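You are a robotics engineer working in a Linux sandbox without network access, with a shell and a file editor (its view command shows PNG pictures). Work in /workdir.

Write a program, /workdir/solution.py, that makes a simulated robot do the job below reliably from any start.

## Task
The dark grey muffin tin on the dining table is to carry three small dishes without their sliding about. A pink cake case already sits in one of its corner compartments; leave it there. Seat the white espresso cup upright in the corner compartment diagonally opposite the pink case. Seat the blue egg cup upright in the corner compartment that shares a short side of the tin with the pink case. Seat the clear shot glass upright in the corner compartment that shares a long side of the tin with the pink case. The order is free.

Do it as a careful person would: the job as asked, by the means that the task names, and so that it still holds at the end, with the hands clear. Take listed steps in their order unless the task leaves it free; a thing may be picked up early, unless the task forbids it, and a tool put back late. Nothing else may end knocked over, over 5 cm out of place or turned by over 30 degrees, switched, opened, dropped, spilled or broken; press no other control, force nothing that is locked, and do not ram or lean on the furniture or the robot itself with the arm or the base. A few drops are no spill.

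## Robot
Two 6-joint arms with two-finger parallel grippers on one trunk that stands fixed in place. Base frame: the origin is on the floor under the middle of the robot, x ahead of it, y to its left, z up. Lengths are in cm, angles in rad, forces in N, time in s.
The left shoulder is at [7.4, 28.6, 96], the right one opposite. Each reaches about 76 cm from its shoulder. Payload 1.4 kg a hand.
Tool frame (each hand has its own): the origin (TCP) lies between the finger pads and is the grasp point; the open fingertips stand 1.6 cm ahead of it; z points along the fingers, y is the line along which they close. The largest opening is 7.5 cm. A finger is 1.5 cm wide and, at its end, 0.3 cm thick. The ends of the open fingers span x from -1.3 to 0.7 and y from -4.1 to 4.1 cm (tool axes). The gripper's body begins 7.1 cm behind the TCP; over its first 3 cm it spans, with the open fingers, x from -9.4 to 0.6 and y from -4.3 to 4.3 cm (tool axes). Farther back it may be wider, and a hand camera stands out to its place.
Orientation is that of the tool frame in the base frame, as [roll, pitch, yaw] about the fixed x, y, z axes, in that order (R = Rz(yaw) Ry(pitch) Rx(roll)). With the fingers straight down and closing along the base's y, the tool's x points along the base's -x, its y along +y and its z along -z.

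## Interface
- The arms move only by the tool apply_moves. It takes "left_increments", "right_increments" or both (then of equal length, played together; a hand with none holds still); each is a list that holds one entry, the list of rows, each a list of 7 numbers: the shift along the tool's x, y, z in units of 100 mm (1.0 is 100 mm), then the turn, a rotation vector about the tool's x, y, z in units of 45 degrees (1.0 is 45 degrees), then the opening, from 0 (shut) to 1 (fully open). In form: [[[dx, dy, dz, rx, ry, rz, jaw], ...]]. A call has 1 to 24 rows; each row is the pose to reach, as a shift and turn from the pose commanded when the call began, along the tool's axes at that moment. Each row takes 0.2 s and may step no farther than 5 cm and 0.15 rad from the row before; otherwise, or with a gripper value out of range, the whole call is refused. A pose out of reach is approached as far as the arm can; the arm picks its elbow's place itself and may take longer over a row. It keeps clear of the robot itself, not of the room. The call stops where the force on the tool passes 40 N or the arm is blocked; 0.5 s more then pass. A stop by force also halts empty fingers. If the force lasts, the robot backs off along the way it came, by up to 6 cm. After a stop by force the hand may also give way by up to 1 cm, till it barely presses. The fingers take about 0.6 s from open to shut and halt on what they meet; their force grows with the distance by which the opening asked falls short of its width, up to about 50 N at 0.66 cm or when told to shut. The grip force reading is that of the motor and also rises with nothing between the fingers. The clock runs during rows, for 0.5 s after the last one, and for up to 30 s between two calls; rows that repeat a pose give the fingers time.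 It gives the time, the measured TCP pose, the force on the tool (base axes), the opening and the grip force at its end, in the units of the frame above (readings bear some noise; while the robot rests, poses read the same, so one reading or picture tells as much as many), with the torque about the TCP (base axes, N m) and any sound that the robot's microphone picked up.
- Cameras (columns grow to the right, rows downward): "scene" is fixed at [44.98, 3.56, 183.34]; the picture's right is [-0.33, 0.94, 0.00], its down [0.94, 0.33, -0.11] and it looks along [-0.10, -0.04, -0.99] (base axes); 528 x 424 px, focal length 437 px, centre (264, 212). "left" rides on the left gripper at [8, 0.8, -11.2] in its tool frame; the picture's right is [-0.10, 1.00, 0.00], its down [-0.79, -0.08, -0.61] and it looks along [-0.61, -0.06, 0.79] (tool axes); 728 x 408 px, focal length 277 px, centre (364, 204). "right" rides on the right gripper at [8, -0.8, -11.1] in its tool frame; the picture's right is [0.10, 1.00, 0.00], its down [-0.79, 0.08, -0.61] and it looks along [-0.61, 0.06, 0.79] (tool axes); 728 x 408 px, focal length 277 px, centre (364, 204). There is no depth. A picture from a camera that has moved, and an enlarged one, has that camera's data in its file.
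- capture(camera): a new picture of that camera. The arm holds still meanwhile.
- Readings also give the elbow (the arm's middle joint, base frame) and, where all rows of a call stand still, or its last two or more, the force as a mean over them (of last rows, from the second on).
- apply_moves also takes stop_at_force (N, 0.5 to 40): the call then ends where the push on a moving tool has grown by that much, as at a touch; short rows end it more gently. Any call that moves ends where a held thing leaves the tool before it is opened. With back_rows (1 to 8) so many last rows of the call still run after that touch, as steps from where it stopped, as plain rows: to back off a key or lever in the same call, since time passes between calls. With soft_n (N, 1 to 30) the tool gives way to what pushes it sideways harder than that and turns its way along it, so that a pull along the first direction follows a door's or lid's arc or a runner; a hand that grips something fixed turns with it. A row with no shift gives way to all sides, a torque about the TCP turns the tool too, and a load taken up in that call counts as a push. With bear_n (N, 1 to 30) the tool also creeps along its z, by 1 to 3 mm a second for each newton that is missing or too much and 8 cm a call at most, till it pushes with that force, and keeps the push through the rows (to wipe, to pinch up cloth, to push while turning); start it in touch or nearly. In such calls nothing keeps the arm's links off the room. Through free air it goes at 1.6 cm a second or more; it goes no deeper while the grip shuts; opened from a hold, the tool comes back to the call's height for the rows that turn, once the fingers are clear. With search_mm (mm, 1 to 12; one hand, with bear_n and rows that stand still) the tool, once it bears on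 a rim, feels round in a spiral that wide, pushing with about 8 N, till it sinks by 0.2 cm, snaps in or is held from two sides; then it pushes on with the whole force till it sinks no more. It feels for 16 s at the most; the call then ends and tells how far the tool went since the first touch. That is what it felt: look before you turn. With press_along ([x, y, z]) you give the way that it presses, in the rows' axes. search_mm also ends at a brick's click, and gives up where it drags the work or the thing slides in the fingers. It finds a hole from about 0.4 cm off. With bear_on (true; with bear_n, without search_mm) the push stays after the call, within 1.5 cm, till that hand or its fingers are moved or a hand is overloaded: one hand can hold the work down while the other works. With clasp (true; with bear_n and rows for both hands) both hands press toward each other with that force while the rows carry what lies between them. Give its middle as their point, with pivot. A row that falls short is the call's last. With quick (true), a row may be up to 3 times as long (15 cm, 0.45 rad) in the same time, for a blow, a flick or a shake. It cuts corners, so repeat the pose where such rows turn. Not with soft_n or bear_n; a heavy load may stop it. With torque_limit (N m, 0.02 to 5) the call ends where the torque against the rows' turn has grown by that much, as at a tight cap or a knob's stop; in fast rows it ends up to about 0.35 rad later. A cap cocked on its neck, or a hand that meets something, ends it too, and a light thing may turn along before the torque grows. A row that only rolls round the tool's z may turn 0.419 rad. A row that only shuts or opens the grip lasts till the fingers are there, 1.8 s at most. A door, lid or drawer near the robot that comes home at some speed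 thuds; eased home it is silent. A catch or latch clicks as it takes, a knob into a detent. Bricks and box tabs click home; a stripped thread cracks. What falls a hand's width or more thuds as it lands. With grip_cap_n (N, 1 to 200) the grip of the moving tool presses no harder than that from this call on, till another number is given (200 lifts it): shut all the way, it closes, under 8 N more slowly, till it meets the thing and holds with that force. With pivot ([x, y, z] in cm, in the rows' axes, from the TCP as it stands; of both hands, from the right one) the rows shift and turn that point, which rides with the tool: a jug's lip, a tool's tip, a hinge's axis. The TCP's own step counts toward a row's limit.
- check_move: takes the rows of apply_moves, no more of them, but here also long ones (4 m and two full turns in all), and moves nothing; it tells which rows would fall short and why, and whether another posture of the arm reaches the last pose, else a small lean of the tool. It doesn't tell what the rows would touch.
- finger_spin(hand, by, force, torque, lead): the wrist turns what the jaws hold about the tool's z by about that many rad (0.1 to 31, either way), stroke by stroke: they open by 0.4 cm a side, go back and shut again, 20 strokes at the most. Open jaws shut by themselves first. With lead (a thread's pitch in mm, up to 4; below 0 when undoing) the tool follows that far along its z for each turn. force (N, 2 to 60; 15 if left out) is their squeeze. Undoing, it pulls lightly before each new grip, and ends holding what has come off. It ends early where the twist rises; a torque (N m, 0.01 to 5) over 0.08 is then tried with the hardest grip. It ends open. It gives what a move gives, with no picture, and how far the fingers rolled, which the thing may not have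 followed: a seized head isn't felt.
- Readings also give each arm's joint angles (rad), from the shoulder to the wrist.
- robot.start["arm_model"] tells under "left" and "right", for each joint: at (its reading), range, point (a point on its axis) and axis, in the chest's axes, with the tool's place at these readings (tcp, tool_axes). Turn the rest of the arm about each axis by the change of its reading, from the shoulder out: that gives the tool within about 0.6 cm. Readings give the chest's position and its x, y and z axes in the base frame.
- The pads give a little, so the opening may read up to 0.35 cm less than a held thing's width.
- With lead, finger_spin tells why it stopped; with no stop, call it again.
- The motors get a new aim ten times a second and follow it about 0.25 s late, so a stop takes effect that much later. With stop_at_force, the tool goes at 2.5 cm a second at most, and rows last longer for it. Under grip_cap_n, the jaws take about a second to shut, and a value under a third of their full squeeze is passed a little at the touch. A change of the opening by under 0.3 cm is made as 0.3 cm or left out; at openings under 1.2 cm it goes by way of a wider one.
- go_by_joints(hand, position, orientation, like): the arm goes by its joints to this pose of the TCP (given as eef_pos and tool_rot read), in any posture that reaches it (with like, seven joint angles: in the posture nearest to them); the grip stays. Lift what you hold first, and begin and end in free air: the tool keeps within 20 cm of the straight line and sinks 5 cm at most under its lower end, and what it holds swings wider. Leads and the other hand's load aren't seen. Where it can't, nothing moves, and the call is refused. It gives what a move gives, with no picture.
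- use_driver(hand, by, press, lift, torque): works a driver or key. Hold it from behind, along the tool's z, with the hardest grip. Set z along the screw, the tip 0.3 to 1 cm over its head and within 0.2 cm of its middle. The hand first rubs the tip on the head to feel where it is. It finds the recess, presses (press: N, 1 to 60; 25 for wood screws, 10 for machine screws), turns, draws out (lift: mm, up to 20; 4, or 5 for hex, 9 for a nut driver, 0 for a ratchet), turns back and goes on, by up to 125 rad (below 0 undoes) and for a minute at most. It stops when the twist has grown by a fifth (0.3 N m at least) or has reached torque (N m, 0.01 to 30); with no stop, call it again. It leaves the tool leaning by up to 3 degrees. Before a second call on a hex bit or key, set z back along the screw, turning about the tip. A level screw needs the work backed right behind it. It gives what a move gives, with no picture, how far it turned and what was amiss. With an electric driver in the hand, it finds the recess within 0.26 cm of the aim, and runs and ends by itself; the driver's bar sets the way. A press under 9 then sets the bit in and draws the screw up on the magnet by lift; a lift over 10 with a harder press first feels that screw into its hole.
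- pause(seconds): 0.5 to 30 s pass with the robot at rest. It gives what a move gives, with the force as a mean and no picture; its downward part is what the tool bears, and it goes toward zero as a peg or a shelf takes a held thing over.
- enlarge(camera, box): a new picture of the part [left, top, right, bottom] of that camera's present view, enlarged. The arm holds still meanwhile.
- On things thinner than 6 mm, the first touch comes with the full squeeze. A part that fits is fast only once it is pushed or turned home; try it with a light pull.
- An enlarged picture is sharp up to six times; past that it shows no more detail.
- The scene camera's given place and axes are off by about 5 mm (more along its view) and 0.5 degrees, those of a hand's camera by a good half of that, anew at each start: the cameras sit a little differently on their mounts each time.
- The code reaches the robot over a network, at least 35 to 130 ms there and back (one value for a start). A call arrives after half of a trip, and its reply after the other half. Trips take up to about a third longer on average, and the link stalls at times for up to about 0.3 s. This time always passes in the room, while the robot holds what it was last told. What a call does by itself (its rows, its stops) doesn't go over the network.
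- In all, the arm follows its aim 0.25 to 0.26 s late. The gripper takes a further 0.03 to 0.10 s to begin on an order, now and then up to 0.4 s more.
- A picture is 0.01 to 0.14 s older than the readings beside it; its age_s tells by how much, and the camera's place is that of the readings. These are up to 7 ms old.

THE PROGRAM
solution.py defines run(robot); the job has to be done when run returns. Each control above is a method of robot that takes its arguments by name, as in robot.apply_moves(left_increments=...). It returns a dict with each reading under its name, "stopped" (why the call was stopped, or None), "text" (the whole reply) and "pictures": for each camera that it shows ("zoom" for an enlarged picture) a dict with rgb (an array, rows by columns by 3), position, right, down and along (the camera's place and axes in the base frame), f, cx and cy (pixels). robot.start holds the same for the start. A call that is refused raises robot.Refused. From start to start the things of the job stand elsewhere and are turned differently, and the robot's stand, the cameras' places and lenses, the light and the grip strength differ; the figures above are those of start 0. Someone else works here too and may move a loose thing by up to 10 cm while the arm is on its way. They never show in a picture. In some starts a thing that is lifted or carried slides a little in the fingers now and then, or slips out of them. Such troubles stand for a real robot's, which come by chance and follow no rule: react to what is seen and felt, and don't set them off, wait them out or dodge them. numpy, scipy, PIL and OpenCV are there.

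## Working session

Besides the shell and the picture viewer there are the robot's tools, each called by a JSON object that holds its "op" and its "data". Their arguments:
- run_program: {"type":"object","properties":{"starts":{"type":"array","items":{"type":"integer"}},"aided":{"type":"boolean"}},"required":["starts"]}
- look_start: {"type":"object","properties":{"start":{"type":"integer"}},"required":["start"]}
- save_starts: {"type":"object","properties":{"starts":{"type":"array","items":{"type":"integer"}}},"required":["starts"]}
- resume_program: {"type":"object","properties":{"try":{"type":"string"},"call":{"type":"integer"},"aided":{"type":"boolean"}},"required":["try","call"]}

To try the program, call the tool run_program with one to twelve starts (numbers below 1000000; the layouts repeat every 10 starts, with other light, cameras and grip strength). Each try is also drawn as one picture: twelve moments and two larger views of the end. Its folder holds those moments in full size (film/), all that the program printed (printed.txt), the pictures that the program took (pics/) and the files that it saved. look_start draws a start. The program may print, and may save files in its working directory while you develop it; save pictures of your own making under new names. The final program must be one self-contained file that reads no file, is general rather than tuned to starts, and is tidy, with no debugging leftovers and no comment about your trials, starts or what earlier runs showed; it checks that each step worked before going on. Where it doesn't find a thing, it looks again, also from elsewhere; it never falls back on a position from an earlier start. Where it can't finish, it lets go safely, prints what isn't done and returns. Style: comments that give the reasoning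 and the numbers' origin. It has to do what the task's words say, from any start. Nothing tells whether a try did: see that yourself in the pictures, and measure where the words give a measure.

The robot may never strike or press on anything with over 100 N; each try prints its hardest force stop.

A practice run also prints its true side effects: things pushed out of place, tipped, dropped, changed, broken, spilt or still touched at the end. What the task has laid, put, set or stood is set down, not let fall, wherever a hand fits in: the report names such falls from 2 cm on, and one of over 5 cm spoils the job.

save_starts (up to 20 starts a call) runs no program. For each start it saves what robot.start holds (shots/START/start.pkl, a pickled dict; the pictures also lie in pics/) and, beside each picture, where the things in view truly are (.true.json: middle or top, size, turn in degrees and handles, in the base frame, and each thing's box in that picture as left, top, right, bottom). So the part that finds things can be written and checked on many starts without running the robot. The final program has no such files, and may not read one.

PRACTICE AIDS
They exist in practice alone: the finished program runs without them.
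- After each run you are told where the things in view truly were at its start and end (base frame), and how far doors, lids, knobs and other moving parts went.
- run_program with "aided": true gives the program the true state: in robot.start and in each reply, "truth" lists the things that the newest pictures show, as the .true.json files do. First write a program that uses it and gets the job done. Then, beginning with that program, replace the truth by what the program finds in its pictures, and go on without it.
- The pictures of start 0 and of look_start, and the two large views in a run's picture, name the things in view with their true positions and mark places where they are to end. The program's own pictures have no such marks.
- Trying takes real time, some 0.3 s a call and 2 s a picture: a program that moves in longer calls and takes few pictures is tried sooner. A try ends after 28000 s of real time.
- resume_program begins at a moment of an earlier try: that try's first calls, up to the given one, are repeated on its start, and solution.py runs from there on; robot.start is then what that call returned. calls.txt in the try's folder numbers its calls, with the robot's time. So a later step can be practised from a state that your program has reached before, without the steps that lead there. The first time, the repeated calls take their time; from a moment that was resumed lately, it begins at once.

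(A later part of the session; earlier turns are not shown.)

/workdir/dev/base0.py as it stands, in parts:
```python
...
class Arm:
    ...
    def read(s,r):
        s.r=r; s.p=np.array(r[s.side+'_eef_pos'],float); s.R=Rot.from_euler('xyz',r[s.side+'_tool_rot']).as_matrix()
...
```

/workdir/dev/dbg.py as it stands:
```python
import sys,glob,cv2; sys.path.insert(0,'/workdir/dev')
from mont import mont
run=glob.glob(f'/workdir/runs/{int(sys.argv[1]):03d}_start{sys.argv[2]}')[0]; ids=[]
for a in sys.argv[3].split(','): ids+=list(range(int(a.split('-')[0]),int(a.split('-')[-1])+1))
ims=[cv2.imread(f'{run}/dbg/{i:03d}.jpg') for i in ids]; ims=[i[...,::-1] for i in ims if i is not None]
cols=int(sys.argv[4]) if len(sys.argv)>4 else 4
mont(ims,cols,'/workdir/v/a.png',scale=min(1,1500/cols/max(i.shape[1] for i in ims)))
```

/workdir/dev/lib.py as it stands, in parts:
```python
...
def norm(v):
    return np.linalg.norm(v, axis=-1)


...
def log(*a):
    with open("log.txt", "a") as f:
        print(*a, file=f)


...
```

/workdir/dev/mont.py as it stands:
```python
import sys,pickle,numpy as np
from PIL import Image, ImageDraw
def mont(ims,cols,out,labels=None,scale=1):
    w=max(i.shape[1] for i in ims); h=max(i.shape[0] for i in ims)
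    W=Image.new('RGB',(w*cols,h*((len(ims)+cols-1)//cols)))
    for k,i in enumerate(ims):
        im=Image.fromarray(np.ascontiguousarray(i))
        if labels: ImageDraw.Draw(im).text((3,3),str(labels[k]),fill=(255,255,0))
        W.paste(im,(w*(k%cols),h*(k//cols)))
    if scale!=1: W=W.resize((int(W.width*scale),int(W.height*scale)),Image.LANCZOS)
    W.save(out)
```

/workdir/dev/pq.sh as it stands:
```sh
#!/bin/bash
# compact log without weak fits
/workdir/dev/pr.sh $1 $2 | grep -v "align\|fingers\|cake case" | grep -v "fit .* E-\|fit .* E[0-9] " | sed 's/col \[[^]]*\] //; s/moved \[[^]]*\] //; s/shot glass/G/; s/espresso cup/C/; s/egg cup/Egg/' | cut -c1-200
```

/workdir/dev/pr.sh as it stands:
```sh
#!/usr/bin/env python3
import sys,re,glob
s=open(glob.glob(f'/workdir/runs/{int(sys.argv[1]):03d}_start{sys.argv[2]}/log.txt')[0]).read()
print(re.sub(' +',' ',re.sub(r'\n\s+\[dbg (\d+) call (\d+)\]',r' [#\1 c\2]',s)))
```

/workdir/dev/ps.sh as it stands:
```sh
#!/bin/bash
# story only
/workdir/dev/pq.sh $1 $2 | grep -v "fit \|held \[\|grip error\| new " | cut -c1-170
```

```bash
cd /workdir; dev/pr.sh 22 57 | grep -n "" | awk '/c305/{f=1} f' | head -50 | cut -c1-190; dev/ps.sh 22 58 | awk '/SCEN table G/{f=1} f' | head -170
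```

```text
557: TRUTH egg cup [57.9, 31.4, 78.1] tilt 86 c305
558: gap 4.47
559: PLAN stage 0 cost 1.8 goal [62.6 7.8 78.8] tilt 0 left grip [-0.4 0. 0.5] pitch 60 z [ 0.61 -0.61 -0.5 ] y [0.71 0.71 0. ] gap 6.0
560: TRUTH egg cup [57.6, 31.4, 82.2] tilt 86 c306
561: move left [58.5 30. 83.8] miss [-0.31 0.06 -0.7 ] gap 4.47 elbow 0.80
562: fit egg cup E28 0.78 col [0.12 0.47 0.66] at [ 1.76 -0.04 1.63] moved [ 0.1 -0. -0. ] tilt 119 hd 179 [#194 c308]
563: fit egg cup E29 0.79 col [0.12 0.47 0.66] at [ 1.76 -0.04 1.63] moved [ 0.1 -0. -0. ] tilt 119 hd 179 [#195 c308]
564: held [-0.34 -0.01 0.47] [-0.87 0.01 -0.49]
565: PLAN stage 0 cost 1.9 goal [62.6 7.8 78.8] tilt 0 left grip [-0.3 -0. 0.5] pitch 61 z [ 0.62 -0.62 -0.49] y [0.71 0.7 0.01] gap 6.0
566: TRUTH egg cup [61.2, 20.8, 82.4] tilt 46 c309
567: TRUTH espresso cup [60.1, -22.2, 79.8] tilt 1 c310
568: TRUTH egg cup [62.4, 9.1, 81.4] tilt 4 c310
569: TRUTH shot glass [43.6, -20.6, 79.2] tilt 0 c310
570: TRUTH cake case [45.5, 3.2, 78.3] tilt 0 c310
571: TRUTH muffin tin [52.8, -9.5, 77.7] tilt 0 c310
572: move left [62.2 8.2 85.6] miss [ 0.15 1.62 -1.5 ] gap 4.47 elbow 1.56
573: align left 0.37 w5.8 rot [-0.4 -1.6 0.6] shift [ 0.51 0.01 -0.21] [#196 c311]
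574: fit egg cup E25 0.79 col [0.13 0.48 0.73] at [ 1.78 -0.04 1.64] moved [-0. -0. 0.] tilt 118 hd 179 [#197 c312]
575: fit egg cup E26 0.79 col [0.13 0.48 0.72] at [ 1.78 -0.05 1.65] moved [-0. -0. 0.] tilt 118 hd 179 [#198 c312]
576: held [-0.34 -0.02 0.52] [-0.88 0.01 -0.47]
577: TRUTH egg cup [62.3, 9.1, 81.5] tilt 4 c313
578: TRUTH egg cup [61.5, 9.1, 81.7] tilt 6 c314
579: move left [62.4 9.8 85.7] miss [-0.72 0.07 -1.4 ] gap 4.47 elbow 1.56
580: align left 0.34 w6.0 rot [-0.1 -0.8 0.5] shift [ 0.4 0.12 -0.16] [#199 c315]
581: fit egg cup E31 0.79 col [0.15 0.48 0.71] at [ 1.78 -0.05 1.64] moved [-0. -0. 0.] tilt 118 hd 179 [#200 c316]
582: fit egg cup E31 0.79 col [0.15 0.48 0.71] at [ 1.78 -0.04 1.64] moved [-0. -0. 0.] tilt 118 hd 179 [#201 c316]
583: held [-0.34 -0.02 0.52] [-0.88 0.01 -0.47]
584: TRUTH egg cup [60.4, 7.9, 82.2] tilt 6 c317
585: move left [61.6 9.8 85.8] miss [-0.9 -1.04 -0.97] gap 4.47 elbow 1.56
586: TRUTH espresso cup [60.1, -22.1, 79.8] tilt 1 c318
587: TRUTH egg cup [60.6, 20.7, 83.8] tilt 45 c318
588: TRUTH egg cup [57.6, 31.0, 82.5] tilt 85 c319
589: move left [58.3 29.7 83.8] miss [-0.18 -0.04 -0.32] gap 4.47 elbow 0.87
590: fit egg cup E27 0.71 col [0.11 0.47 0.65] at [ 1.77 -0.04 1.64] moved [-0. -0. -0.] tilt 118 hd 179 [#202 c321]
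591: fit egg cup E27 0.72 col [0.1 0.47 0.66] at [ 1.78 -0.03 1.66] moved [-0. 0. 0.] tilt 117 hd 179 [#203 c321]
592: held [-0.35 -0. 0.51] [-0.88 0.02 -0.47]
593: TRUTH egg cup [57.7, 31.1, 78.5] tilt 85 c322
594: move left [58.3 29.7 80. ] miss [-0.12 -0.1 -0.51] gap 4.47 elbow 0.94
595: TRUTH egg cup [57.6, 31.2, 78.8] tilt 85 c323
596: move left [58.3 29.7 80. ] miss [-0.16 -0.03 -0.13] gap 4.47 elbow 0.94
597: fit egg cup E35 0.86 col [0.12 0.47 0.67] at [ 1.8 -0.04 1.65] moved [ 0. -0. 0.] tilt 117 hd 180 [#204 c325]
598: fit egg cup E36 0.86 col [0.12 0.47 0.67] at [ 1.8 -0.03 1.65] moved [-0. -0. 0.] tilt 117 hd 180 [#205 c325]
599: held [-0.34 -0.02 0.55] [-0.89 0.01 -0.46]
600: TRUTH egg cup [58.0, 31.0, 78.2] tilt 85 c326
601: move left [58.3 29.7 78.4] miss [0.14 0.01 0.66] gap 4.47 elbow 0.96
602: fit egg cup E36 0.86 col [0.13 0.46 0.65] at [ 1.81 -0.04 1.62] moved [-0. -0. -0.] tilt 116 hd 180 [#206 c328]
603: fit egg cup E36 0.85 col [0.13 0.46 0.64] at [ 1.81 -0.04 1.62] moved [-0. -0. -0.] tilt 117 hd 180 [#207 c328]
604: held [-0.34 -0.02 0.55] [-0.9 0.01 -0.45]
605: down [0.1 0.04 0.11]
606: TRUTH egg cup [58.0, 31.1, 78.2] tilt 85 c329
SCEN table G at [ 40.4 -35.3 79.5] tilt 41 way 65
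 TRUTH G [37.6, -35.9, 83.5] tilt 14 c70
 TRUTH G [38.2, -36.6, 83.5] tilt 28 c71
 TRUTH G [40.1, -36.1, 83.3] tilt 41 c72
 move right [ 40.9 -34.1 85.3] miss [ 0.04 0.15 -0.15] gap 4.36 elbow 1.55
 TRUTH G [40.0, -36.1, 79.2] tilt 41 c73
 move right [ 40.9 -34.1 81.1] miss [-0.05 0.15 -0.13] gap 4.36 elbow 1.58
 TRUTH C [51.8, -29.1, 78.8] tilt 0 c74
 TRUTH G [41.7, -34.8, 78.0] tilt 84 c74
TROUBLE SCEN let go
 TRUTH C [52.1, -28.9, 78.8] tilt 0 c75
 move right [ 42.6 -30.5 85.5] miss [ 0.08 -0.04 -0.01] gap 7.5 elbow 1.36
 move right [ 42.7 -30.6 88.3] miss [ 0.09 0.07 -0.04] gap 7.5 elbow 1.31
 move right [ 23.3 -50.7 98. ] miss [-0.04 -0.03 0.09] gap 7.5 elbow 1.89
SURVEY tin [49.04 -3.88 79.35] [-0.007 1. 0. ]
 HINTS Egg [([50.6, 39.5, 78.2], 85, 54)]
 HINTS C [([52.3, -27.8, 78.8], 0, 102)]
 HINTS G [([42.0, -33.6, 78.0], 85, 39), ([41.8, -33.8, 79.0], 41, 7)] [#49 c83]
ADVANCE G
 move right [ 40.1 -33.4 88.9] miss [-0.07 -0.04 -0.03] gap 7.5 elbow 1.88
 PLAN stage 2 cost 3.5 goal [ 43.1 -30.8 78. ] tilt 85 right grip [-1.6 0. 0.3] pitch 90 z [ 0.04 0.08 -1. ] y [-0.88 0.47 -0. ] gap 5.9
 move right [ 42.4 -33.1 84.4] miss [-0.13 -0.05 -0.06] gap 7.5 elbow 1.83
 move right [ 42.4 -32.8 81.4] miss [ 0.03 -0.01 -0.02] gap 5.92 elbow 1.88
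 move right [ 42.5 -32.6 78.4] miss [-0.14 -0.04 -0.02] gap 5.92 elbow 1.92
 TRUTH G [41.6, -34.8, 78.0] tilt 84 c97
 gap 4.31
 PLAN stage 2 cost 2.8 goal [ 43.1 -30.8 78. ] tilt 85 right grip [-1.7 0. 0.3] pitch 90 z [ 0.04 -0.07 -1. ] y [ 0.87 0.5 -0. ] gap 6.0
 TRUTH G [41.6, -34.7, 79.3] tilt 84 c98
 move right [ 42.4 -32.6 79.8] miss [ 0.05 -0.01 -0.05] gap 4.31 elbow 1.90
 PLAN stage 2 cost 2.8 goal [ 43.1 -30.8 78. ] tilt 85 right grip [-1.7 0. 0.2] pitch 89 z [ 0.04 -0.06 -1. ] y [0.88 0.48 0. ] gap 5.9
 TRUTH G [39.7, -33.8, 79.6] tilt 85 c101
 TRUTH G [40.1, -32.4, 79.4] tilt 82 c102
 TRUTH G [42.7, -31.9, 79.2] tilt 81 c103
 move right [ 43.6 -31.7 79.8] miss [-0.05 -0.18 -0.02] gap 4.29 elbow 1.82
 TRUTH G [42.7, -31.8, 78.9] tilt 83 c106
 move right [ 43.7 -31.6 79.4] miss [-0.05 -0.01 -0. ] gap 4.29 elbow 1.80
 TRUTH G [42.9, -31.9, 78.0] tilt 84 c109
 move right [ 43.7 -31.6 77.8] miss [ 0.16 -0.1 0.56] gap 4.29 elbow 1.81
 down [ 0.18 -0.11 -0.03]
 TRUTH G [42.5, -32.1, 77.9] tilt 85 c113
 move right [ 43.8 -31.6 84.5] miss [ 0.05 0. -0.12] gap 5.9 elbow 1.73
 move right [ 23.3 -50.7 98. ] miss [-0.05 0.05 -0.02] gap 7.48 elbow 1.90
SURVEY tin [49.04 -3.87 79.35] [-0.007 1. 0. ]
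 HINTS Egg [([50.6, 39.6, 78.2], 85, 56)]
 HINTS C [([52.3, -27.8, 78.8], 0, 101)]
 HINTS G [([42.8, -30.9, 78.0], 85, 36)] [#82 c122]
ADVANCE G
 move right [ 40.8 -30.9 88.9] miss [ 0.22 -0. 0.03] gap 7.48 elbow 1.85
 PLAN stage 0 cost 2.6 goal [ 40.8 -15.9 79.2] tilt 0 right grip [-0.8 0. -0.3] pitch 55 z [-0.26 0.43 -0.87] y [ 0.86 0.52 -0. ] gap 6.1
 move right [ 45.4 -35.2 83.6] miss [ 0.34 -0.11 0.05] gap 7.48 elbow 0.95
 move right [ 44.5 -34.1 81.2] miss [-0.1 0.03 -0.34] gap 5.98 elbow 1.14
 move right [ 43.7 -32.5 78.4] miss [ 0.14 -0.08 0.1 ] gap 5.98 elbow 1.25
 gap 4.42
 PLAN stage 0 cost 1.5 goal [ 40.8 -15.9 79.2] tilt 0 right grip [-0.7 0. -0.3] pitch 55 z [ 0.71 0.41 -0.57] y [-0.5 0.87 0. ] gap 6.0
 TRUTH G [42.7, -32.1, 82.5] tilt 84 c137
 move right [ 43.8 -32.5 83.2] miss [ 0.16 0.02 -0.1 ] gap 4.42 elbow 1.22
 PLAN stage 0 cost 1.6 goal [ 40.8 -15.9 79.2] tilt 0 right grip [-0.7 0. -0.3] pitch 57 z [ 0.73 0.42 -0.54] y [-0.49 0.87 0.02] gap 5.9
 TRUTH G [43.6, -27.3, 83.2] tilt 61 c140
 TRUTH G [43.4, -22.1, 83.7] tilt 29 c141
 TRUTH G [40.0, -17.3, 83.2] tilt 4 c142
 move right [ 40.7 -16. 85.6] miss [-0.4 -0.16 -0.21] gap 4.4 elbow 2.71
 TRUTH G [40.1, -17.3, 82.8] tilt 4 c145
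 move right [ 40.3 -16.2 84.7] miss [0.05 0.01 0.12] gap 4.4 elbow 2.70
 PLAN stage 0 cost 3.7 goal [ 40.8 -15.9 79.2] tilt 0 right grip [-1.1 0. 0.7] pitch 62 z [ 0.76 0.44 -0.47] y [-0.49 0.87 0.02] gap 6.1
 TRUTH G [39.3, -17.5, 81.1] tilt 9 c148
 move right [ 39.9 -16.5 83.6] miss [-0.5 -0.2 -0.48] gap 4.4 elbow 2.84
 TRUTH G [39.3, -17.6, 81.1] tilt 9 c150
 PLAN stage 0 cost 1.7 goal [ 40.8 -15.9 79.2] tilt 0 right grip [-1.8 -0.1 1. ] pitch 54 z [ 0.7 0.4 -0.59] y [-0.48 0.88 0.03] gap 5.8
 TRUTH G [39.1, -17.5, 82.5] tilt 9 c151
 move right [ 39.3 -16.6 84.6] miss [-0.07 -0.01 0.05] gap 4.4 elbow 2.83
 TRUTH G [38.8, -17.9, 82.7] tilt 2 c152
 move right [ 39.1 -16.7 84.6] miss [-0.06 -0.03 0.14] gap 4.4 elbow 2.72
 TRUTH G [39.5, -17.6, 82.3] tilt 4 c155
 move right [ 40.2 -16.3 84.8] miss [-0.43 -0.17 -0.45] gap 4.4 elbow 2.73
 TRUTH G [40.2, -17.2, 82.8] tilt 6 c156
 move right [ 40.2 -16.3 84.8] miss [0.14 0.14 0.04] gap 4.4 elbow 2.73
 PLAN stage 0 cost 3.6 goal [ 40.8 -15.9 79.2] tilt 0 right grip [-1.1 0. 0.6] pitch 61 z [ 0.76 0.44 -0.48] y [-0.49 0.87 0.01] gap 6.1
 TRUTH G [39.5, -17.5, 81.3] tilt 9 c159
 move right [ 39.9 -16.5 83.6] miss [-0.27 -0.21 -0.28] gap 4.4 elbow 2.82
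 TRUTH G [39.7, -17.7, 83.0] tilt 5 c162
 move right [ 39.9 -16.6 84.9] miss [-0.03 -0.01 0.14] gap 4.4 elbow 2.73
 TRUTH G [39.7, -17.5, 80.0] tilt 9 c165
 move right [ 40. -16.4 82.4] miss [-0.26 -0.14 -0.37] gap 4.4 elbow 2.82
 TRUTH G [40.3, -17.3, 80.7] tilt 10 c166
 move right [ 40. -16.4 82.4] miss [0.35 0.12 0.36] gap 4.4 elbow 2.81
 TRUTH G [39.7, -17.7, 80.1] tilt 9 c167
 move right [ 40. -16.4 82.4] miss [-0.28 -0.27 -0.35] gap 4.4 elbow 2.82
 PLAN stage 0 cost 2.5 goal [ 40.8 -15.9 79.2] tilt 0 right grip [-2.6 0. 1.6] pitch 48 z [ 0.64 0.37 -0.67] y [-0.51 0.86 -0.01] gap 5.6
 TRUTH G [39.7, -17.7, 82.7] tilt 9 c170
 move right [ 39.7 -16.7 84.7] miss [ 0.08 -0.1 0.14] gap 4.4 elbow 2.79
 TRUTH G [37.9, -18.6, 83.1] tilt 3 c171
 move right [ 38.3 -17.5 85.1] miss [0.03 0.1 0.16] gap 4.4 elbow 2.65
 TRUTH G [37.9, -18.7, 82.8] tilt 3 c174
 move right [ 38.3 -17.5 84.7] miss [ 0.05 -0.08 0.13] gap 4.4 elbow 2.66
 TRUTH G [39.6, -18.0, 82.0] tilt 5 c177
 move right [ 38.3 -17.5 82.1] miss [1.78 0.75 1.84] gap 4.4 elbow 2.69
 TRUTH G [39.5, -18.1, 83.2] tilt 6 c179
 move right [ 40.1 -16.7 85.4] miss [ 0.06 -0.1 0. ] gap 4.4 elbow 2.66
 TRUTH G [39.5, -18.1, 83.3] tilt 6 c181
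 TRUTH G [41.9, -22.4, 85.4] tilt 31 c182
 TRUTH G [42.5, -27.0, 86.3] tilt 59 c183
 TRUTH G [42.4, -31.6, 85.8] tilt 82 c184
 move right [ 43.4 -32.1 86. ] miss [ 0.3 -0.16 -0.08] gap 4.38 elbow 1.22
 TRUTH G [42.6, -31.9, 81.8] tilt 81 c187
 move right [ 43.5 -32.3 82. ] miss [ 0.41 -0.27 -0.16] gap 4.38 elbow 1.29
 TRUTH G [41.9, -31.7, 81.6] tilt 82 c188
 move right [ 43.5 -32.3 82. ] miss [-0.27 0.16 -0.3 ] gap 4.38 elbow 1.32
 TRUTH G [42.4, -31.8, 82.2] tilt 81 c189
 move right [ 43.5 -32.3 82. ] miss [ 0.2 -0.17 0.3 ] gap 4.38 elbow 1.29
 TRUTH G [42.5, -31.9, 80.5] tilt 81 c192
 move right [ 43.6 -32.3 80.4] miss [ 0.22 -0.18 0.09] gap 4.38 elbow 1.31
 down [ 0.25 -0.17 -0.39]
 TRUTH G [42.5, -31.9, 80.4] tilt 81 c195
 TRUTH G [44.1, -32.4, 77.9] tilt 85 c196
 TRUTH G [44.2, -32.4, 77.9] tilt 85 c197
 move right [ 45.2 -34.8 85.9] miss [0.06 0.17 0.3 ] gap 6.07 elbow 1.07
TROUBLE the arm is held up
 move right [ 46.6 -36.8 91.6] miss [ 0.99 -0.36 -0.33] gap 7.48 elbow 0.93
 move right [ 23.3 -50.7 98. ] miss [ 0.22 -0. 0.29] gap 7.48 elbow 1.89
SURVEY tin [49.03 -3.88 79.35] [-0.007 1. 0. ]
 HINTS Egg [([50.6, 39.5, 78.2], 85, 57)]
 HINTS C [([52.3, -27.8, 78.8], 0, 102)]
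 HINTS G [([44.5, -31.3, 78.0], 85, 37)] [#139 c204]
ADVANCE C
 move right [ 50.4 -27.9 89.6] miss [0.17 0.11 0.3 ] gap 7.48 elbow 1.31
 PLAN stage 0 cost 1.6 goal [ 57.4 -15.8 79.9] tilt 0 right grip [-0.6 0. -0.5] pitch 40 z [ 0.56 0.32 -0.77] y [-0.5 0.87 0. ] gap 7.7
 move right [ 48.8 -29.7 90.2] miss [0.07 0.1 0.27] gap 7.48 elbow 1.99
 move right [ 48.8 -29.7 85.3] miss [0.17 0.08 0.36] gap 7.48 elbow 2.09
 move right [ 50.5 -28.8 83. ] miss [-0.03 0.11 0.21] gap 7.48 elbow 2.07
 move right [ 52.1 -27.8 80.8] miss [-0.04 0.01 0.01] gap 7.48 elbow 2.02
 TRUTH C [52.1, -29.0, 78.8] tilt 0 c219
 gap 6.05
 PLAN stage 0 cost 0.8 goal [ 57.4 -15.8 79.9] tilt 0 right grip [-0.7 0. -0.5] pitch 40 z [ 0.62 0.17 -0.77] y [-0.26 0.97 0. ] gap 7.7
 TRUTH C [51.6, -29.0, 82.8] tilt 1 c220
 move right [ 52.3 -27.8 85.6] miss [-0.4 -0.03 -0.56] gap 6.05 elbow 1.95
SCEN table C at [ 54.4 -28.2 79.5] tilt 44 way -101
 TRUTH C [50.4, -27.6, 82.2] tilt 27 c221
 TRUTH C [51.7, -27.0, 81.0] tilt 43 c222
 TRUTH C [54.0, -29.0, 80.4] tilt 44 c223
 move right [ 54.1 -29.4 82.2] miss [-0.19 -0. -0.18] gap 6.05 elbow 1.29
 TRUTH C [54.2, -29.1, 79.4] tilt 44 c224
 move right [ 54.1 -29.4 81.1] miss [ 0.02 -0.05 -0.05] gap 6.05 elbow 1.30
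 TRUTH C [53.6, -31.9, 78.7] tilt 86 c225
TROUBLE SCEN let go
 move right [ 54. -29.9 86.8] miss [-0.08 0.07 -0.1 ] gap 7.46 elbow 1.18
 move right [ 23.3 -50.7 98. ] miss [ 0.23 -0.18 0.21] gap 7.46 elbow 1.89
SURVEY tin [49.03 -3.88 79.35] [-0.007 1. 0. ]
 HINTS Egg [([50.6, 39.5, 78.2], 85, 58)]
 HINTS C [([53.8, -30.7, 78.9], 85, 56), ([54.5, -27.8, 79.0], 45, -6)]
 HINTS G [([44.5, -31.2, 78.0], 85, 38)] [#155 c232]
ADVANCE C
 move right [ 51.9 -30.7 89.7] miss [ 0.34 -0.1 0.11] gap 7.46 elbow 1.17
 PLAN stage 0 cost 2.9 goal [ 57.4 -15.8 79.9] tilt 0 right grip [-0.8 0. -0.3] pitch 50 z [ 0.12 0.56 -0.82] y [ 0.98 -0.2 -0. ] gap 7.7
 move right [ 52.6 -36.1 85.4] miss [ 0.03 -0.01 0.11] gap 7.46 elbow 1.14
 move right [ 52.6 -36.1 84.2] miss [ 0.08 -0.06 0.22] gap 7.46 elbow 1.16
 move right [ 53. -34.5 81.5] miss [ 0.1 -0.15 0.2 ] gap 7.46 elbow 1.21
 move right [ 53.4 -32.6 79.1] miss [-0.07 0.05 -0.14] gap 7.46 elbow 1.28
 TRUTH C [53.5, -31.9, 78.8] tilt 86 c248
 gap 6.05
 PLAN stage 0 cost 1.2 goal [ 57.4 -15.8 79.9] tilt 0 right grip [-0.7 0. -0.4] pitch 50 z [ 0.74 0.2 -0.64] y [-0.26 0.97 0. ] gap 7.7
 TRUTH C [53.3, -31.8, 83.1] tilt 86 c249
 move right [ 53.3 -32.4 84. ] miss [-0.16 0.04 -0.65] gap 6.05 elbow 1.25
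 PLAN stage 0 cost 1.3 goal [ 57.4 -15.8 79.9] tilt 0 right grip [-0.7 -0. -0.6] pitch 51 z [ 0.75 0.2 -0.63] y [-0.28 0.96 -0.03] gap 7.7
 TRUTH C [53.1, -26.5, 83.0] tilt 67 c252
 TRUTH C [54.5, -22.1, 83.1] tilt 38 c253
 TRUTH C [56.4, -17.2, 82.6] tilt 1 c254
 move right [ 57.4 -15.8 85.4] miss [-0.52 -0.09 -0.81] gap 6.03 elbow 1.93
 TRUTH C [56.7, -17.0, 82.4] tilt 0 c257
 move right [ 57.6 -15.8 84.6] miss [-0.44 -0.01 -0.54] gap 6.03 elbow 1.89
 TRUTH C [57.1, -16.8, 82.8] tilt 1 c258
```

```bash
cd /workdir; dev/pq.sh 22 58 | awk '/c137/{f=1} f' | grep -v "^ move" | head -60 | cut -c1-150
```

```text
 TRUTH G [42.7, -32.1, 82.5] tilt 84 c137
 fit G E33 0.92 at [ 1.6 -0.04 1.18] tilt 123 hd 179 [#94 c139]
 fit G E31 0.87 at [ 1.54 -0.04 1.37] tilt 118 hd 179 [#95 c139]
 held [-0.71 0.01 -0.32] [-0.84 0.02 -0.54]
 PLAN stage 0 cost 1.6 goal [ 40.8 -15.9 79.2] tilt 0 right grip [-0.7 0. -0.3] pitch 57 z [ 0.73 0.42 -0.54] y [-0.49 0.87 0.02] gap 5.9
 TRUTH G [43.6, -27.3, 83.2] tilt 61 c140
 TRUTH G [43.4, -22.1, 83.7] tilt 29 c141
 TRUTH G [40.0, -17.3, 83.2] tilt 4 c142
 fit G E22 0.76 at [ 1.27 -0.02 1.58] tilt 125 hd 180 [#97 c144]
 fit G E23 0.77 at [ 1.28 -0.02 1.87] tilt 119 hd 180 [#98 c144]
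 held [-0.98 -0.01 0. ] [-0.82 0. -0.57]
 TRUTH G [40.1, -17.3, 82.8] tilt 4 c145
 fit G E19 0.75 at [ 1.23 -0.04 1.55] tilt 126 hd 179 [#100 c147]
 fit G E23 0.78 at [ 1.34 -0.01 1.99] tilt 114 hd 179 [#101 c147]
 held [-1.17 0.03 0.87] [-0.91 0.02 -0.41]
 PLAN stage 0 cost 3.7 goal [ 40.8 -15.9 79.2] tilt 0 right grip [-1.1 0. 0.7] pitch 62 z [ 0.76 0.44 -0.47] y [-0.49 0.87 0.02] gap 6.1
 TRUTH G [39.3, -17.5, 81.1] tilt 9 c148
 TRUTH G [39.3, -17.6, 81.1] tilt 9 c150
 fit G E12 0.56 at [ 1.3 -0. 1.99] tilt 116 hd -180 [#103 c150]
 fit G E17 0.68 at [ 0.36 -0.16 2.6 ] tilt 126 hd 178 [#104 c150]
 held [-1.85 -0.09 0.96] [-0.8 0.03 -0.59]
 PLAN stage 0 cost 1.7 goal [ 40.8 -15.9 79.2] tilt 0 right grip [-1.8 -0.1 1. ] pitch 54 z [ 0.7 0.4 -0.59] y [-0.48 0.88 0.03] gap 5.8
 TRUTH G [39.1, -17.5, 82.5] tilt 9 c151
 TRUTH G [38.8, -17.9, 82.7] tilt 2 c152
 fit G E17 0.66 at [ 1.12 -0.06 2.11] tilt 118 hd 179 [#106 c154]
 fit G E23 0.77 at [ 1.24 -0.03 1.69] tilt 123 hd 179 [#107 c154]
 held [-1.06 0.02 0.19] [-0.84 0.02 -0.55]
 TRUTH G [39.5, -17.6, 82.3] tilt 4 c155
 TRUTH G [40.2, -17.2, 82.8] tilt 6 c156
 fit G E16 0.69 at [ 1.18 -0.02 1.73] tilt 124 hd 179 [#109 c158]
 fit G E24 0.75 at [ 1.34 -0.02 1.96] tilt 115 hd 179 [#110 c158]
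 held [-1.15 0.01 0.8 ] [-0.91 0.01 -0.42]
 PLAN stage 0 cost 3.6 goal [ 40.8 -15.9 79.2] tilt 0 right grip [-1.1 0. 0.6] pitch 61 z [ 0.76 0.44 -0.48] y [-0.49 0.87 0.01] gap 6.1
 TRUTH G [39.5, -17.5, 81.3] tilt 9 c159
 fit G E13 0.61 at [0.92 0.09 2.24] tilt 120 hd -180 [#112 c161]
 fit G E12 0.61 at [0.81 0.07 2.54] tilt 117 hd -180 [#113 c161]
 held [-1.45 0.08 0.86] [-0.86 -0.01 -0.5 ]
 TRUTH G [39.7, -17.7, 83.0] tilt 5 c162
 fit G E23 0.71 at [ 1.28 -0.02 2.06] tilt 115 hd 179 [#115 c164]
 fit G E23 0.66 at [-0.6 0.1 3.85] tilt 126 hd -179 [#116 c164]
 held [-1.21 0.01 0.88] [-0.9 0.01 -0.43]
 TRUTH G [39.7, -17.5, 80.0] tilt 9 c165
 TRUTH G [40.3, -17.3, 80.7] tilt 10 c166
 TRUTH G [39.7, -17.7, 80.1] tilt 9 c167
 fit G E16 0.52 at [-0.61 0.06 3.47] tilt 132 hd -179 [#119 c169]
 held [-2.64 0.04 1.63] [-0.74 -0.01 -0.67]
 PLAN stage 0 cost 2.5 goal [ 40.8 -15.9 79.2] tilt 0 right grip [-2.6 0. 1.6] pitch 48 z [ 0.64 0.37 -0.67] y [-0.51 0.86 -0.01] gap 5.6
 TRUTH G [39.7, -17.7, 82.7] tilt 9 c170
 TRUTH G [37.9, -18.6, 83.1] tilt 3 c171
 fit G E12 0.40 at [-0.55 0.11 3.72] tilt 128 hd -179 [#121 c173]
 fit G E14 0.42 at [-0.88 0.15 4.04] tilt 132 hd -180 [#122 c173]
 held [-2.64 0.04 1.63] [-0.74 -0.01 -0.67]
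 TRUTH G [37.9, -18.7, 82.8] tilt 3 c174
 fit G E13 0.45 at [-0.67 0.12 3.64] tilt 131 hd -180 [#124 c176]
 fit G E13 0.52 at [-0.78 0.15 3.85] tilt 130 hd 180 [#125 c176]
 held [-2.64 0.04 1.63] [-0.74 -0.01 -0.67]
 TRUTH G [39.6, -18.0, 82.0] tilt 5 c177
 TRUTH G [39.5, -18.1, 83.2] tilt 6 c179
 TRUTH G [39.5, -18.1, 83.3] tilt 6 c181
 fit G E18 0.63 at [-0.56 0.09 3.24] tilt 129 hd 179 [#127 c181]
```

```bash
cd /workdir; python3 dev/dbg.py 22 58 94,97,101,104,119,127 2
```

```text
(no output)
```

View /workdir/v/a.png

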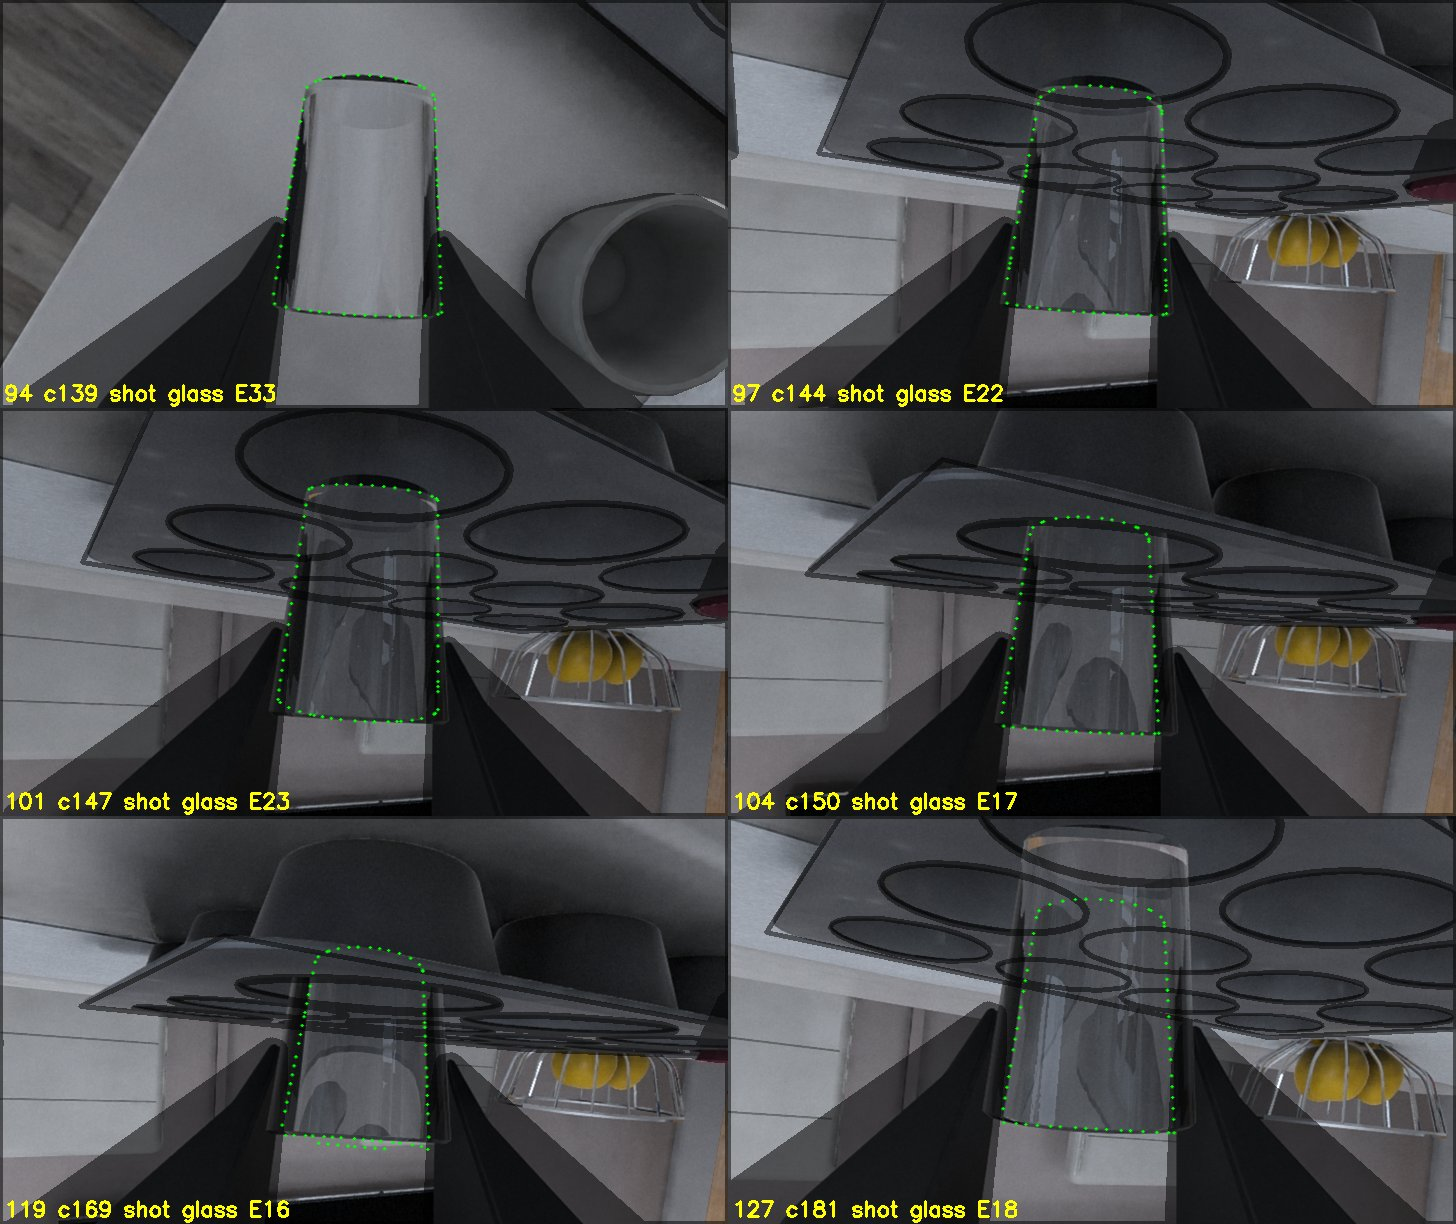

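```bash
cd /workdir/dev; cat > t16.py <<'EOF'
import re,glob,numpy as np
np.set_printoptions(precision=2,suppress=True)
for d in sorted(glob.glob('/workdir/runs/01[4-7]_*')+glob.glob('/workdir/runs/02[0-2]_*')):
    try: L=open(d+'/log.txt').read().split('\n')
    except: continue
    prev=None; name=None; truth=None; E=[]
    for i,l in enumerate(L):
        if l.startswith('ADVANCE'): name=l.split()[1]; prev=None
        if l.startswith('   gap'): prev=None
        if 'move ' in l and 'miss' in l: mv=l
        if 'TRUTH' in l and name and name in l: truth=l.strip()
        m=re.match(r'\s+held \[(.*)\] \[(.*)\]',l)
        if m:
            rim,ax=(np.array(x.split(),float) for x in m.groups())
            if prev is not None and name!='shot':
                dr=rim-prev[0]; da=np.degrees(np.arccos(min(1,ax@prev[1]/np.linalg.norm(ax)/np.linalg.norm(prev[1]))))
                if (np.linalg.norm(dr)>0.35 or da>4) and 'down' not in L[i+1]:
                    print(d[-11:],name,'along down',round(-dr@ax,2),'across',round(dr[0]*ax[2]-dr[2]*ax[0],2),'swing',round(da),'|',truth[6:],'|',mv[-22:])
            prev=(rim,ax)
EOF
python3 t16.py
```

```text
017_start10 espresso along down -0.11 across -0.02 swing 4 | espresso cup [57.3, -17.3, 83.4] tilt 4 c29 |  -0.12 -0.28] gap 5.85
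017_start41 egg along down 0.35 across 0.42 swing 2 | egg cup [52.2, 7.2, 79.9] tilt 2 c275 |  -0.03 -0.11] gap 4.44
017_start45 egg along down -0.26 across -0.34 swing 5 | egg cup [52.4, 13.4, 83.1] tilt 5 c123 |   0.15 -0.16] gap 4.39
017_start49 egg along down 0.27 across -0.21 swing 8 | egg cup [57.5, 8.4, 82.7] tilt 7 c101 |   0.06 -0.07] gap 4.45
021_start51 espresso along down -0.06 across -0.55 swing 4 | espresso cup [51.8, -17.4, 83.4] tilt 4 c114 | 9] gap 5.91 elbow 1.27
021_start59 egg along down 0.92 across -0.14 swing 5 | egg cup [57.1, 7.5, 82.0] tilt 5 c28 | 8] gap 4.43 elbow 1.05
022_start53 egg along down 0.87 across -0.33 swing 1 | egg cup [45.4, 22.7, 79.2] tilt 2 c59 | 7] gap 4.46 elbow 1.55
```

```bash
cd /workdir; ls runs/022_start54; sed -n 150,158p runs/022_start54/calls.txt | cut -c1-400; python3 - <<'EOF'
import json,numpy as np
np.set_printoptions(precision=2,suppress=True)
for l in open('/workdir/runs/022_start54/joints.jsonl'):
    r=json.loads(l)
    if r[-1][2]>2.6: print(r[:3],np.array(r[3]),np.array(r[4]),np.array(r[6]))
EOF
dev/ps.sh 22 53 | awk '/SCEN table G/{f=1} f' | grep -v "^ move" | head -120
```

```text
calls.txt
dbg
film
film.png
fits
joints.jsonl
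log.txt
pics
printed.txt
solution.py
truth.jsonl
150 288.5 s capture
151 289.1 s enlarge
152 290.9 s apply_moves
153 292.3 s apply_moves
154 294.0 s apply_moves
155 294.8 s apply_moves
156 297.6 s apply_moves
157 302.3 s apply_moves
158 302.4 s capture
['right', 'shot glass', None] [-0.54  0.54  1.97  0.89  1.16  1.  ] [ 0.53 -0.13  2.83 -0.55  1.82  0.2 ] [ 0.53 -0.14  2.84 -0.54  1.82  0.2 ]
['right', 'shot glass', 0.3] [ 0.53 -0.14  2.84 -0.55  1.82  0.2 ] [ 0.53 -0.1   2.82 -0.54  1.81  0.2 ] [ 0.52 -0.1   2.82 -0.55  1.81  0.2 ]
['right', 'shot glass', 0.3] [ 0.53 -0.1   2.82 -0.55  1.81  0.2 ] [ 0.53  0.06  2.86 -0.72  1.81  0.21] [ 0.52  0.06  2.86 -0.72  1.81  0.21]
['right', 'shot glass', None] [ 0.53  0.06  2.86 -0.71  1.81  0.21] [ 0.53  0.15  2.87 -0.82  1.81  0.21] [ 0.52  0.14  2.87 -0.84  1.81  0.21]
['right', None, None] [ 0.58 -0.19  2.95 -0.6   1.85  0.23] [ 0.58 -0.58  2.68  0.06  1.85  0.23] [ 0.58 -0.59  2.68  0.06  1.85  0.24]
SCEN table G at [ 39.7 -27.4 79.4] tilt 49 way 102
 TRUTH G [36.8, -27.7, 81.9] tilt 23 c134
 TRUTH G [38.8, -28.1, 80.3] tilt 48 c135
 TRUTH G [38.8, -28.1, 79.3] tilt 48 c136
 TRUTH G [38.1, -26.0, 77.9] tilt 85 c137
TROUBLE SCEN let go
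 TRUTH G [38.1, -25.9, 77.9] tilt 85 c138
SURVEY tin [49.62 -4.3 79.35] [-0.007 1. 0. ]
 HINTS C [([51.1, -27.7, 78.8], 0, 81)]
 HINTS G [([39.0, -25.3, 78.0], 85, 34), ([39.4, -26.3, 78.9], 48, 3)] [#81 c144]
ADVANCE G
 PLAN stage 1 cost 11.5 goal [ 45.5 -37.4 78.8] tilt 0 right grip [ 1.2 0. -0.4] pitch -45 z [ 0.34 -0.58 -0.74] y [0.94 0.22 0.26] gap 5.6
TROUBLE the G is not as it seemed
SURVEY tin [49.62 -4.3 79.35] [-0.007 1. 0. ]
 HINTS C [([51.1, -27.7, 78.8], 0, 81)]
 HINTS G [([39.0, -25.3, 78.0], 85, 35), ([38.8, -25.8, 78.0], 85, -1)] [#113 c168]
ADVANCE C
 PLAN stage 0 cost 0.8 goal [ 58. -16.2 79.9] tilt 0 right grip [-0.4 0. -0.6] pitch 25 z [ 0.42 -0. -0.91] y [0. 1. 0.] gap 7.7
 gap 6.05
 PLAN stage 0 cost 0.5 goal [ 58. -16.2 79.9] tilt 0 right grip [-0.4 0. -0.5] pitch 25 z [ 0.41 0.11 -0.91] y [-0.26 0.97 0. ] gap 7.7
 TRUTH C [49.9, -28.4, 82.7] tilt 1 c183
SCEN table C at [ 52.4 -29.4 79.6] tilt 35 way 109
 TRUTH C [49.1, -30.1, 81.7] tilt 15 c184
 TRUTH C [49.9, -31.0, 80.6] tilt 28 c185
 TRUTH C [51.4, -30.5, 80.5] tilt 36 c186
 TRUTH C [51.5, -30.4, 79.3] tilt 36 c187
 TRUTH C [51.3, -26.9, 78.7] tilt 86 c188
TROUBLE SCEN let go
SURVEY tin [49.62 -4.3 79.35] [-0.007 1. 0. ]
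 HINTS C [([52.0, -26.2, 78.9], 85, 67), ([52.8, -27.9, 79.1], 39, -4)]
 HINTS G [([39.0, -25.3, 78.0], 85, 33)] [#126 c197]
ADVANCE C
 PLAN stage 0 cost 8.9 goal [ 58. -16.2 79.9] tilt 0 right grip [0.3 0. 0. ] pitch -45 z [ 0.35 -0.57 -0.74] y [0.94 0.24 0.26] gap 7.5
 TRUTH C [51.1, -27.0, 78.7] tilt 86 c212
 gap 5.88
 PLAN stage 0 cost 3.2 goal [ 58. -16.2 79.9] tilt 0 right grip [ 0.3 0. -0.1] pitch -45 z [ 0.18 0.68 -0.71] y [ 0.97 -0.26 0. ] gap 7.2
 TRUTH C [51.5, -30.1, 78.8] tilt 0 c213
 STOPPED stopped in row 7 (right hand): the held thing left the tool; the commanded pose is now the measured one c213 7.49 3.41
TROUBLE stopped in row 7 (right hand): the held thing left the tool; the commanded pose is now the measured one
SURVEY tin [49.62 -4.3 79.35] [-0.007 1. 0. ]
 HINTS C [([52.2, -29.5, 78.8], 0, 93), ([52.2, -28.3, 78.9], 85, -7)]
 HINTS G [([39.0, -25.3, 78.0], 85, 34)] [#145 c222]
ADVANCE G
 PLAN stage 1 cost 11.2 goal [ 45.2 -38. 78.8] tilt 0 right grip [ 1.2 0. -0.4] pitch -45 z [ 0.34 -0.58 -0.74] y [0.94 0.22 0.26] gap 5.7
TROUBLE the G is not as it seemed
SURVEY tin [49.62 -4.31 79.35] [-0.007 1. 0. ]
 HINTS C [([52.2, -29.4, 78.8], 0, 86)]
 HINTS G [([39.0, -25.3, 78.0], 85, 32), ([39.2, -24.7, 80.6], 82, 2)] [#172 c243]
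ADVANCE G
 PLAN stage 1 cost 11.2 goal [ 45.2 -38. 78.8] tilt 0 right grip [ 1.2 0. -0.4] pitch -45 z [ 0.34 -0.58 -0.74] y [0.94 0.22 0.26] gap 5.7
TROUBLE the G is not as it seemed
SURVEY tin [49.62 -4.3 79.35] [-0.007 1. 0. ]
 HINTS C [([52.2, -29.4, 78.8], 0, 90)]
 HINTS G [([39.0, -25.3, 78.0], 85, 33), ([38.2, -30.2, 78.0], 85, 3)] [#205 c267]
ADVANCE C
 PLAN stage 0 cost 0.8 goal [ 58. -16.2 79.9] tilt 0 right grip [-0.4 0. -0.6] pitch 25 z [ 0.42 -0. -0.91] y [0. 1. 0.] gap 7.7
 gap 6.05
 PLAN stage 0 cost 0.5 goal [ 58. -16.2 79.9] tilt 0 right grip [-0.5 0. -0.6] pitch 25 z [ 0.41 0.11 -0.91] y [-0.26 0.97 0. ] gap 7.7
 TRUTH C [50.9, -30.1, 82.7] tilt 2 c282
 PLAN stage 0 cost 0.5 goal [ 58. -16.2 79.9] tilt 0 right grip [-0.4 -0. -0.7] pitch 25 z [ 0.41 0.11 -0.9 ] y [-0.26 0.97 0. ] gap 7.7
 TRUTH C [56.8, -17.3, 83.1] tilt 1 c285
 TRUTH C [57.0, -17.2, 82.5] tilt 1 c288
 TRUTH C [57.0, -17.1, 82.2] tilt 1 c289
 TRUTH C [57.1, -17.1, 82.5] tilt 1 c290
 TRUTH C [57.5, -17.0, 81.3] tilt 1 c293
 TRUTH C [57.2, -17.1, 80.7] tilt 0 c294
 TRUTH C [57.4, -17.0, 79.9] tilt 0 c297
 down [ 0.52 0.16 -0.11]
 TRUTH C [57.3, -17.0, 79.9] tilt 1 c301
SURVEY tin [49.62 -4.3 79.35] [-0.007 1. 0. ]
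 HINTS G [([39.0, -25.3, 78.0], 85, 34)] [#233 c310]
ADVANCE G
 PLAN stage 1 cost 11.0 goal [ 48.8 -40.7 78.8] tilt 0 right grip [ 1.2 0. -0.4] pitch -45 z [ 0.34 -0.58 -0.74] y [0.94 0.23 0.26] gap 5.7
 TRUTH G [38.1, -26.0, 77.9] tilt 85 c328
 gap 4.1
 PLAN stage 0 cost 9.8 goal [ 41.4 -16.4 79.2] tilt 0 right grip [ 0.8 0. -0.6] pitch -37 z [-0.16 0.58 -0.8 ] y [0.97 0.26 0. ] gap 5.5
 TRUTH G [37.8, -25.5, 82.8] tilt 86 c329
 PLAN stage 1 cost 5.6 goal [ 48.8 -40.7 78.8] tilt 0 right grip [ 1.5 0. -0.9] pitch -42 z [-0.17 -0.65 -0.74] y [-0.96 0.26 -0. ] gap 5.4
 TRUTH G [39.2, -27.9, 81.6] tilt 84 c332
 TRUTH G [41.4, -31.9, 81.3] tilt 65 c333
 TRUTH G [44.6, -36.5, 80.9] tilt 36 c334
 TRUTH G [48.1, -41.2, 80.3] tilt 5 c335
 PLAN stage 0 cost 3.1 goal [ 41.4 -16.4 79.2] tilt 0 right grip [ 1.3 0. -0.5] pitch -33 z [-0.27 0.47 -0.84] y [0.86 0.51 0.01] gap 5.4
 TRUTH G [48.1, -41.2, 83.8] tilt 5 c338
 TRUTH G [43.1, -34.5, 83.9] tilt 26 c339
 TRUTH G [40.3, -25.6, 84.1] tilt 29 c340
 TRUTH G [41.1, -17.6, 84.3] tilt 15 c341
 TRUTH G [41.2, -17.6, 83.7] tilt 15 c344
 PLAN stage 1 cost 6.0 goal [ 48.8 -40.7 78.8] tilt 0 right grip [ 1.7 -0. -0.9] pitch -42 z [-0.17 -0.64 -0.75] y [-0.96 0.26 -0. ] gap 5.4
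 TRUTH G [40.5, -25.6, 84.5] tilt 31 c347
 TRUTH G [42.4, -34.5, 84.4] tilt 27 c348
 TRUTH G [47.8, -41.1, 83.7] tilt 6 c349
 TRUTH G [47.7, -41.1, 79.9] tilt 9 c352
 TRUTH G [47.8, -41.1, 79.0] tilt 10 c355
 down [-0.05 -0.18 -0.18]
 TRUTH G [48.0, -40.5, 78.8] tilt 0 c359
SURVEY tin [49.62 -4.28 79.35] [-0.006 1. 0. ]
 HINTS G [([49.0, -39.7, 78.8], 0, 43)] [#281 c370]
ADVANCE G
 PLAN stage 0 cost 0.2 goal [ 41.4 -16.3 79.2] tilt 0 right grip [-0.1 0. -0.7] pitch 5 z [ 0.08 -0.02 -1. ] y [0.26 0.97 0. ] gap 6.1
 TRUTH G [48.0, -40.6, 78.8] tilt 0 c385
 gap 4.39
 PLAN stage 0 cost 0.0 goal [ 41.4 -16.3 79.2] tilt 0 right grip [-0.1 0. -0.4] pitch 5 z [ 0.09 0.02 -1. ] y [-0.26 0.97 0. ] gap 6.0
 TRUTH G [47.8, -40.5, 83.3] tilt 1 c386
 PLAN stage 0 cost 0.1 goal [ 41.4 -16.3 79.2] tilt 0 right grip [-0.2 0. -0.6] pitch 4 z [ 0.06 0.03 -1. ] y [-0.26 0.97 0.01] gap 5.9
 TRUTH G [40.5, -17.0, 83.4] tilt 1 c389
 TRUTH G [40.4, -17.0, 82.6] tilt 1 c392
 TRUTH G [40.6, -17.0, 80.1] tilt 0 c395
 TRUTH G [40.6, -17.1, 79.2] tilt 0 c398
 down [ 0.03 -0.07 0.14]
 TRUTH Egg [57.5, 6.9, 79.0] tilt 1 c401
 TRUTH muffin tin [49.0, -5.0, 77.7] tilt 1 c401
 TRUTH G [40.6, -17.0, 79.2] tilt 1 c402
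SURVEY tin [49.61 -4.28 79.35] [-0.006 1. 0. ]
```

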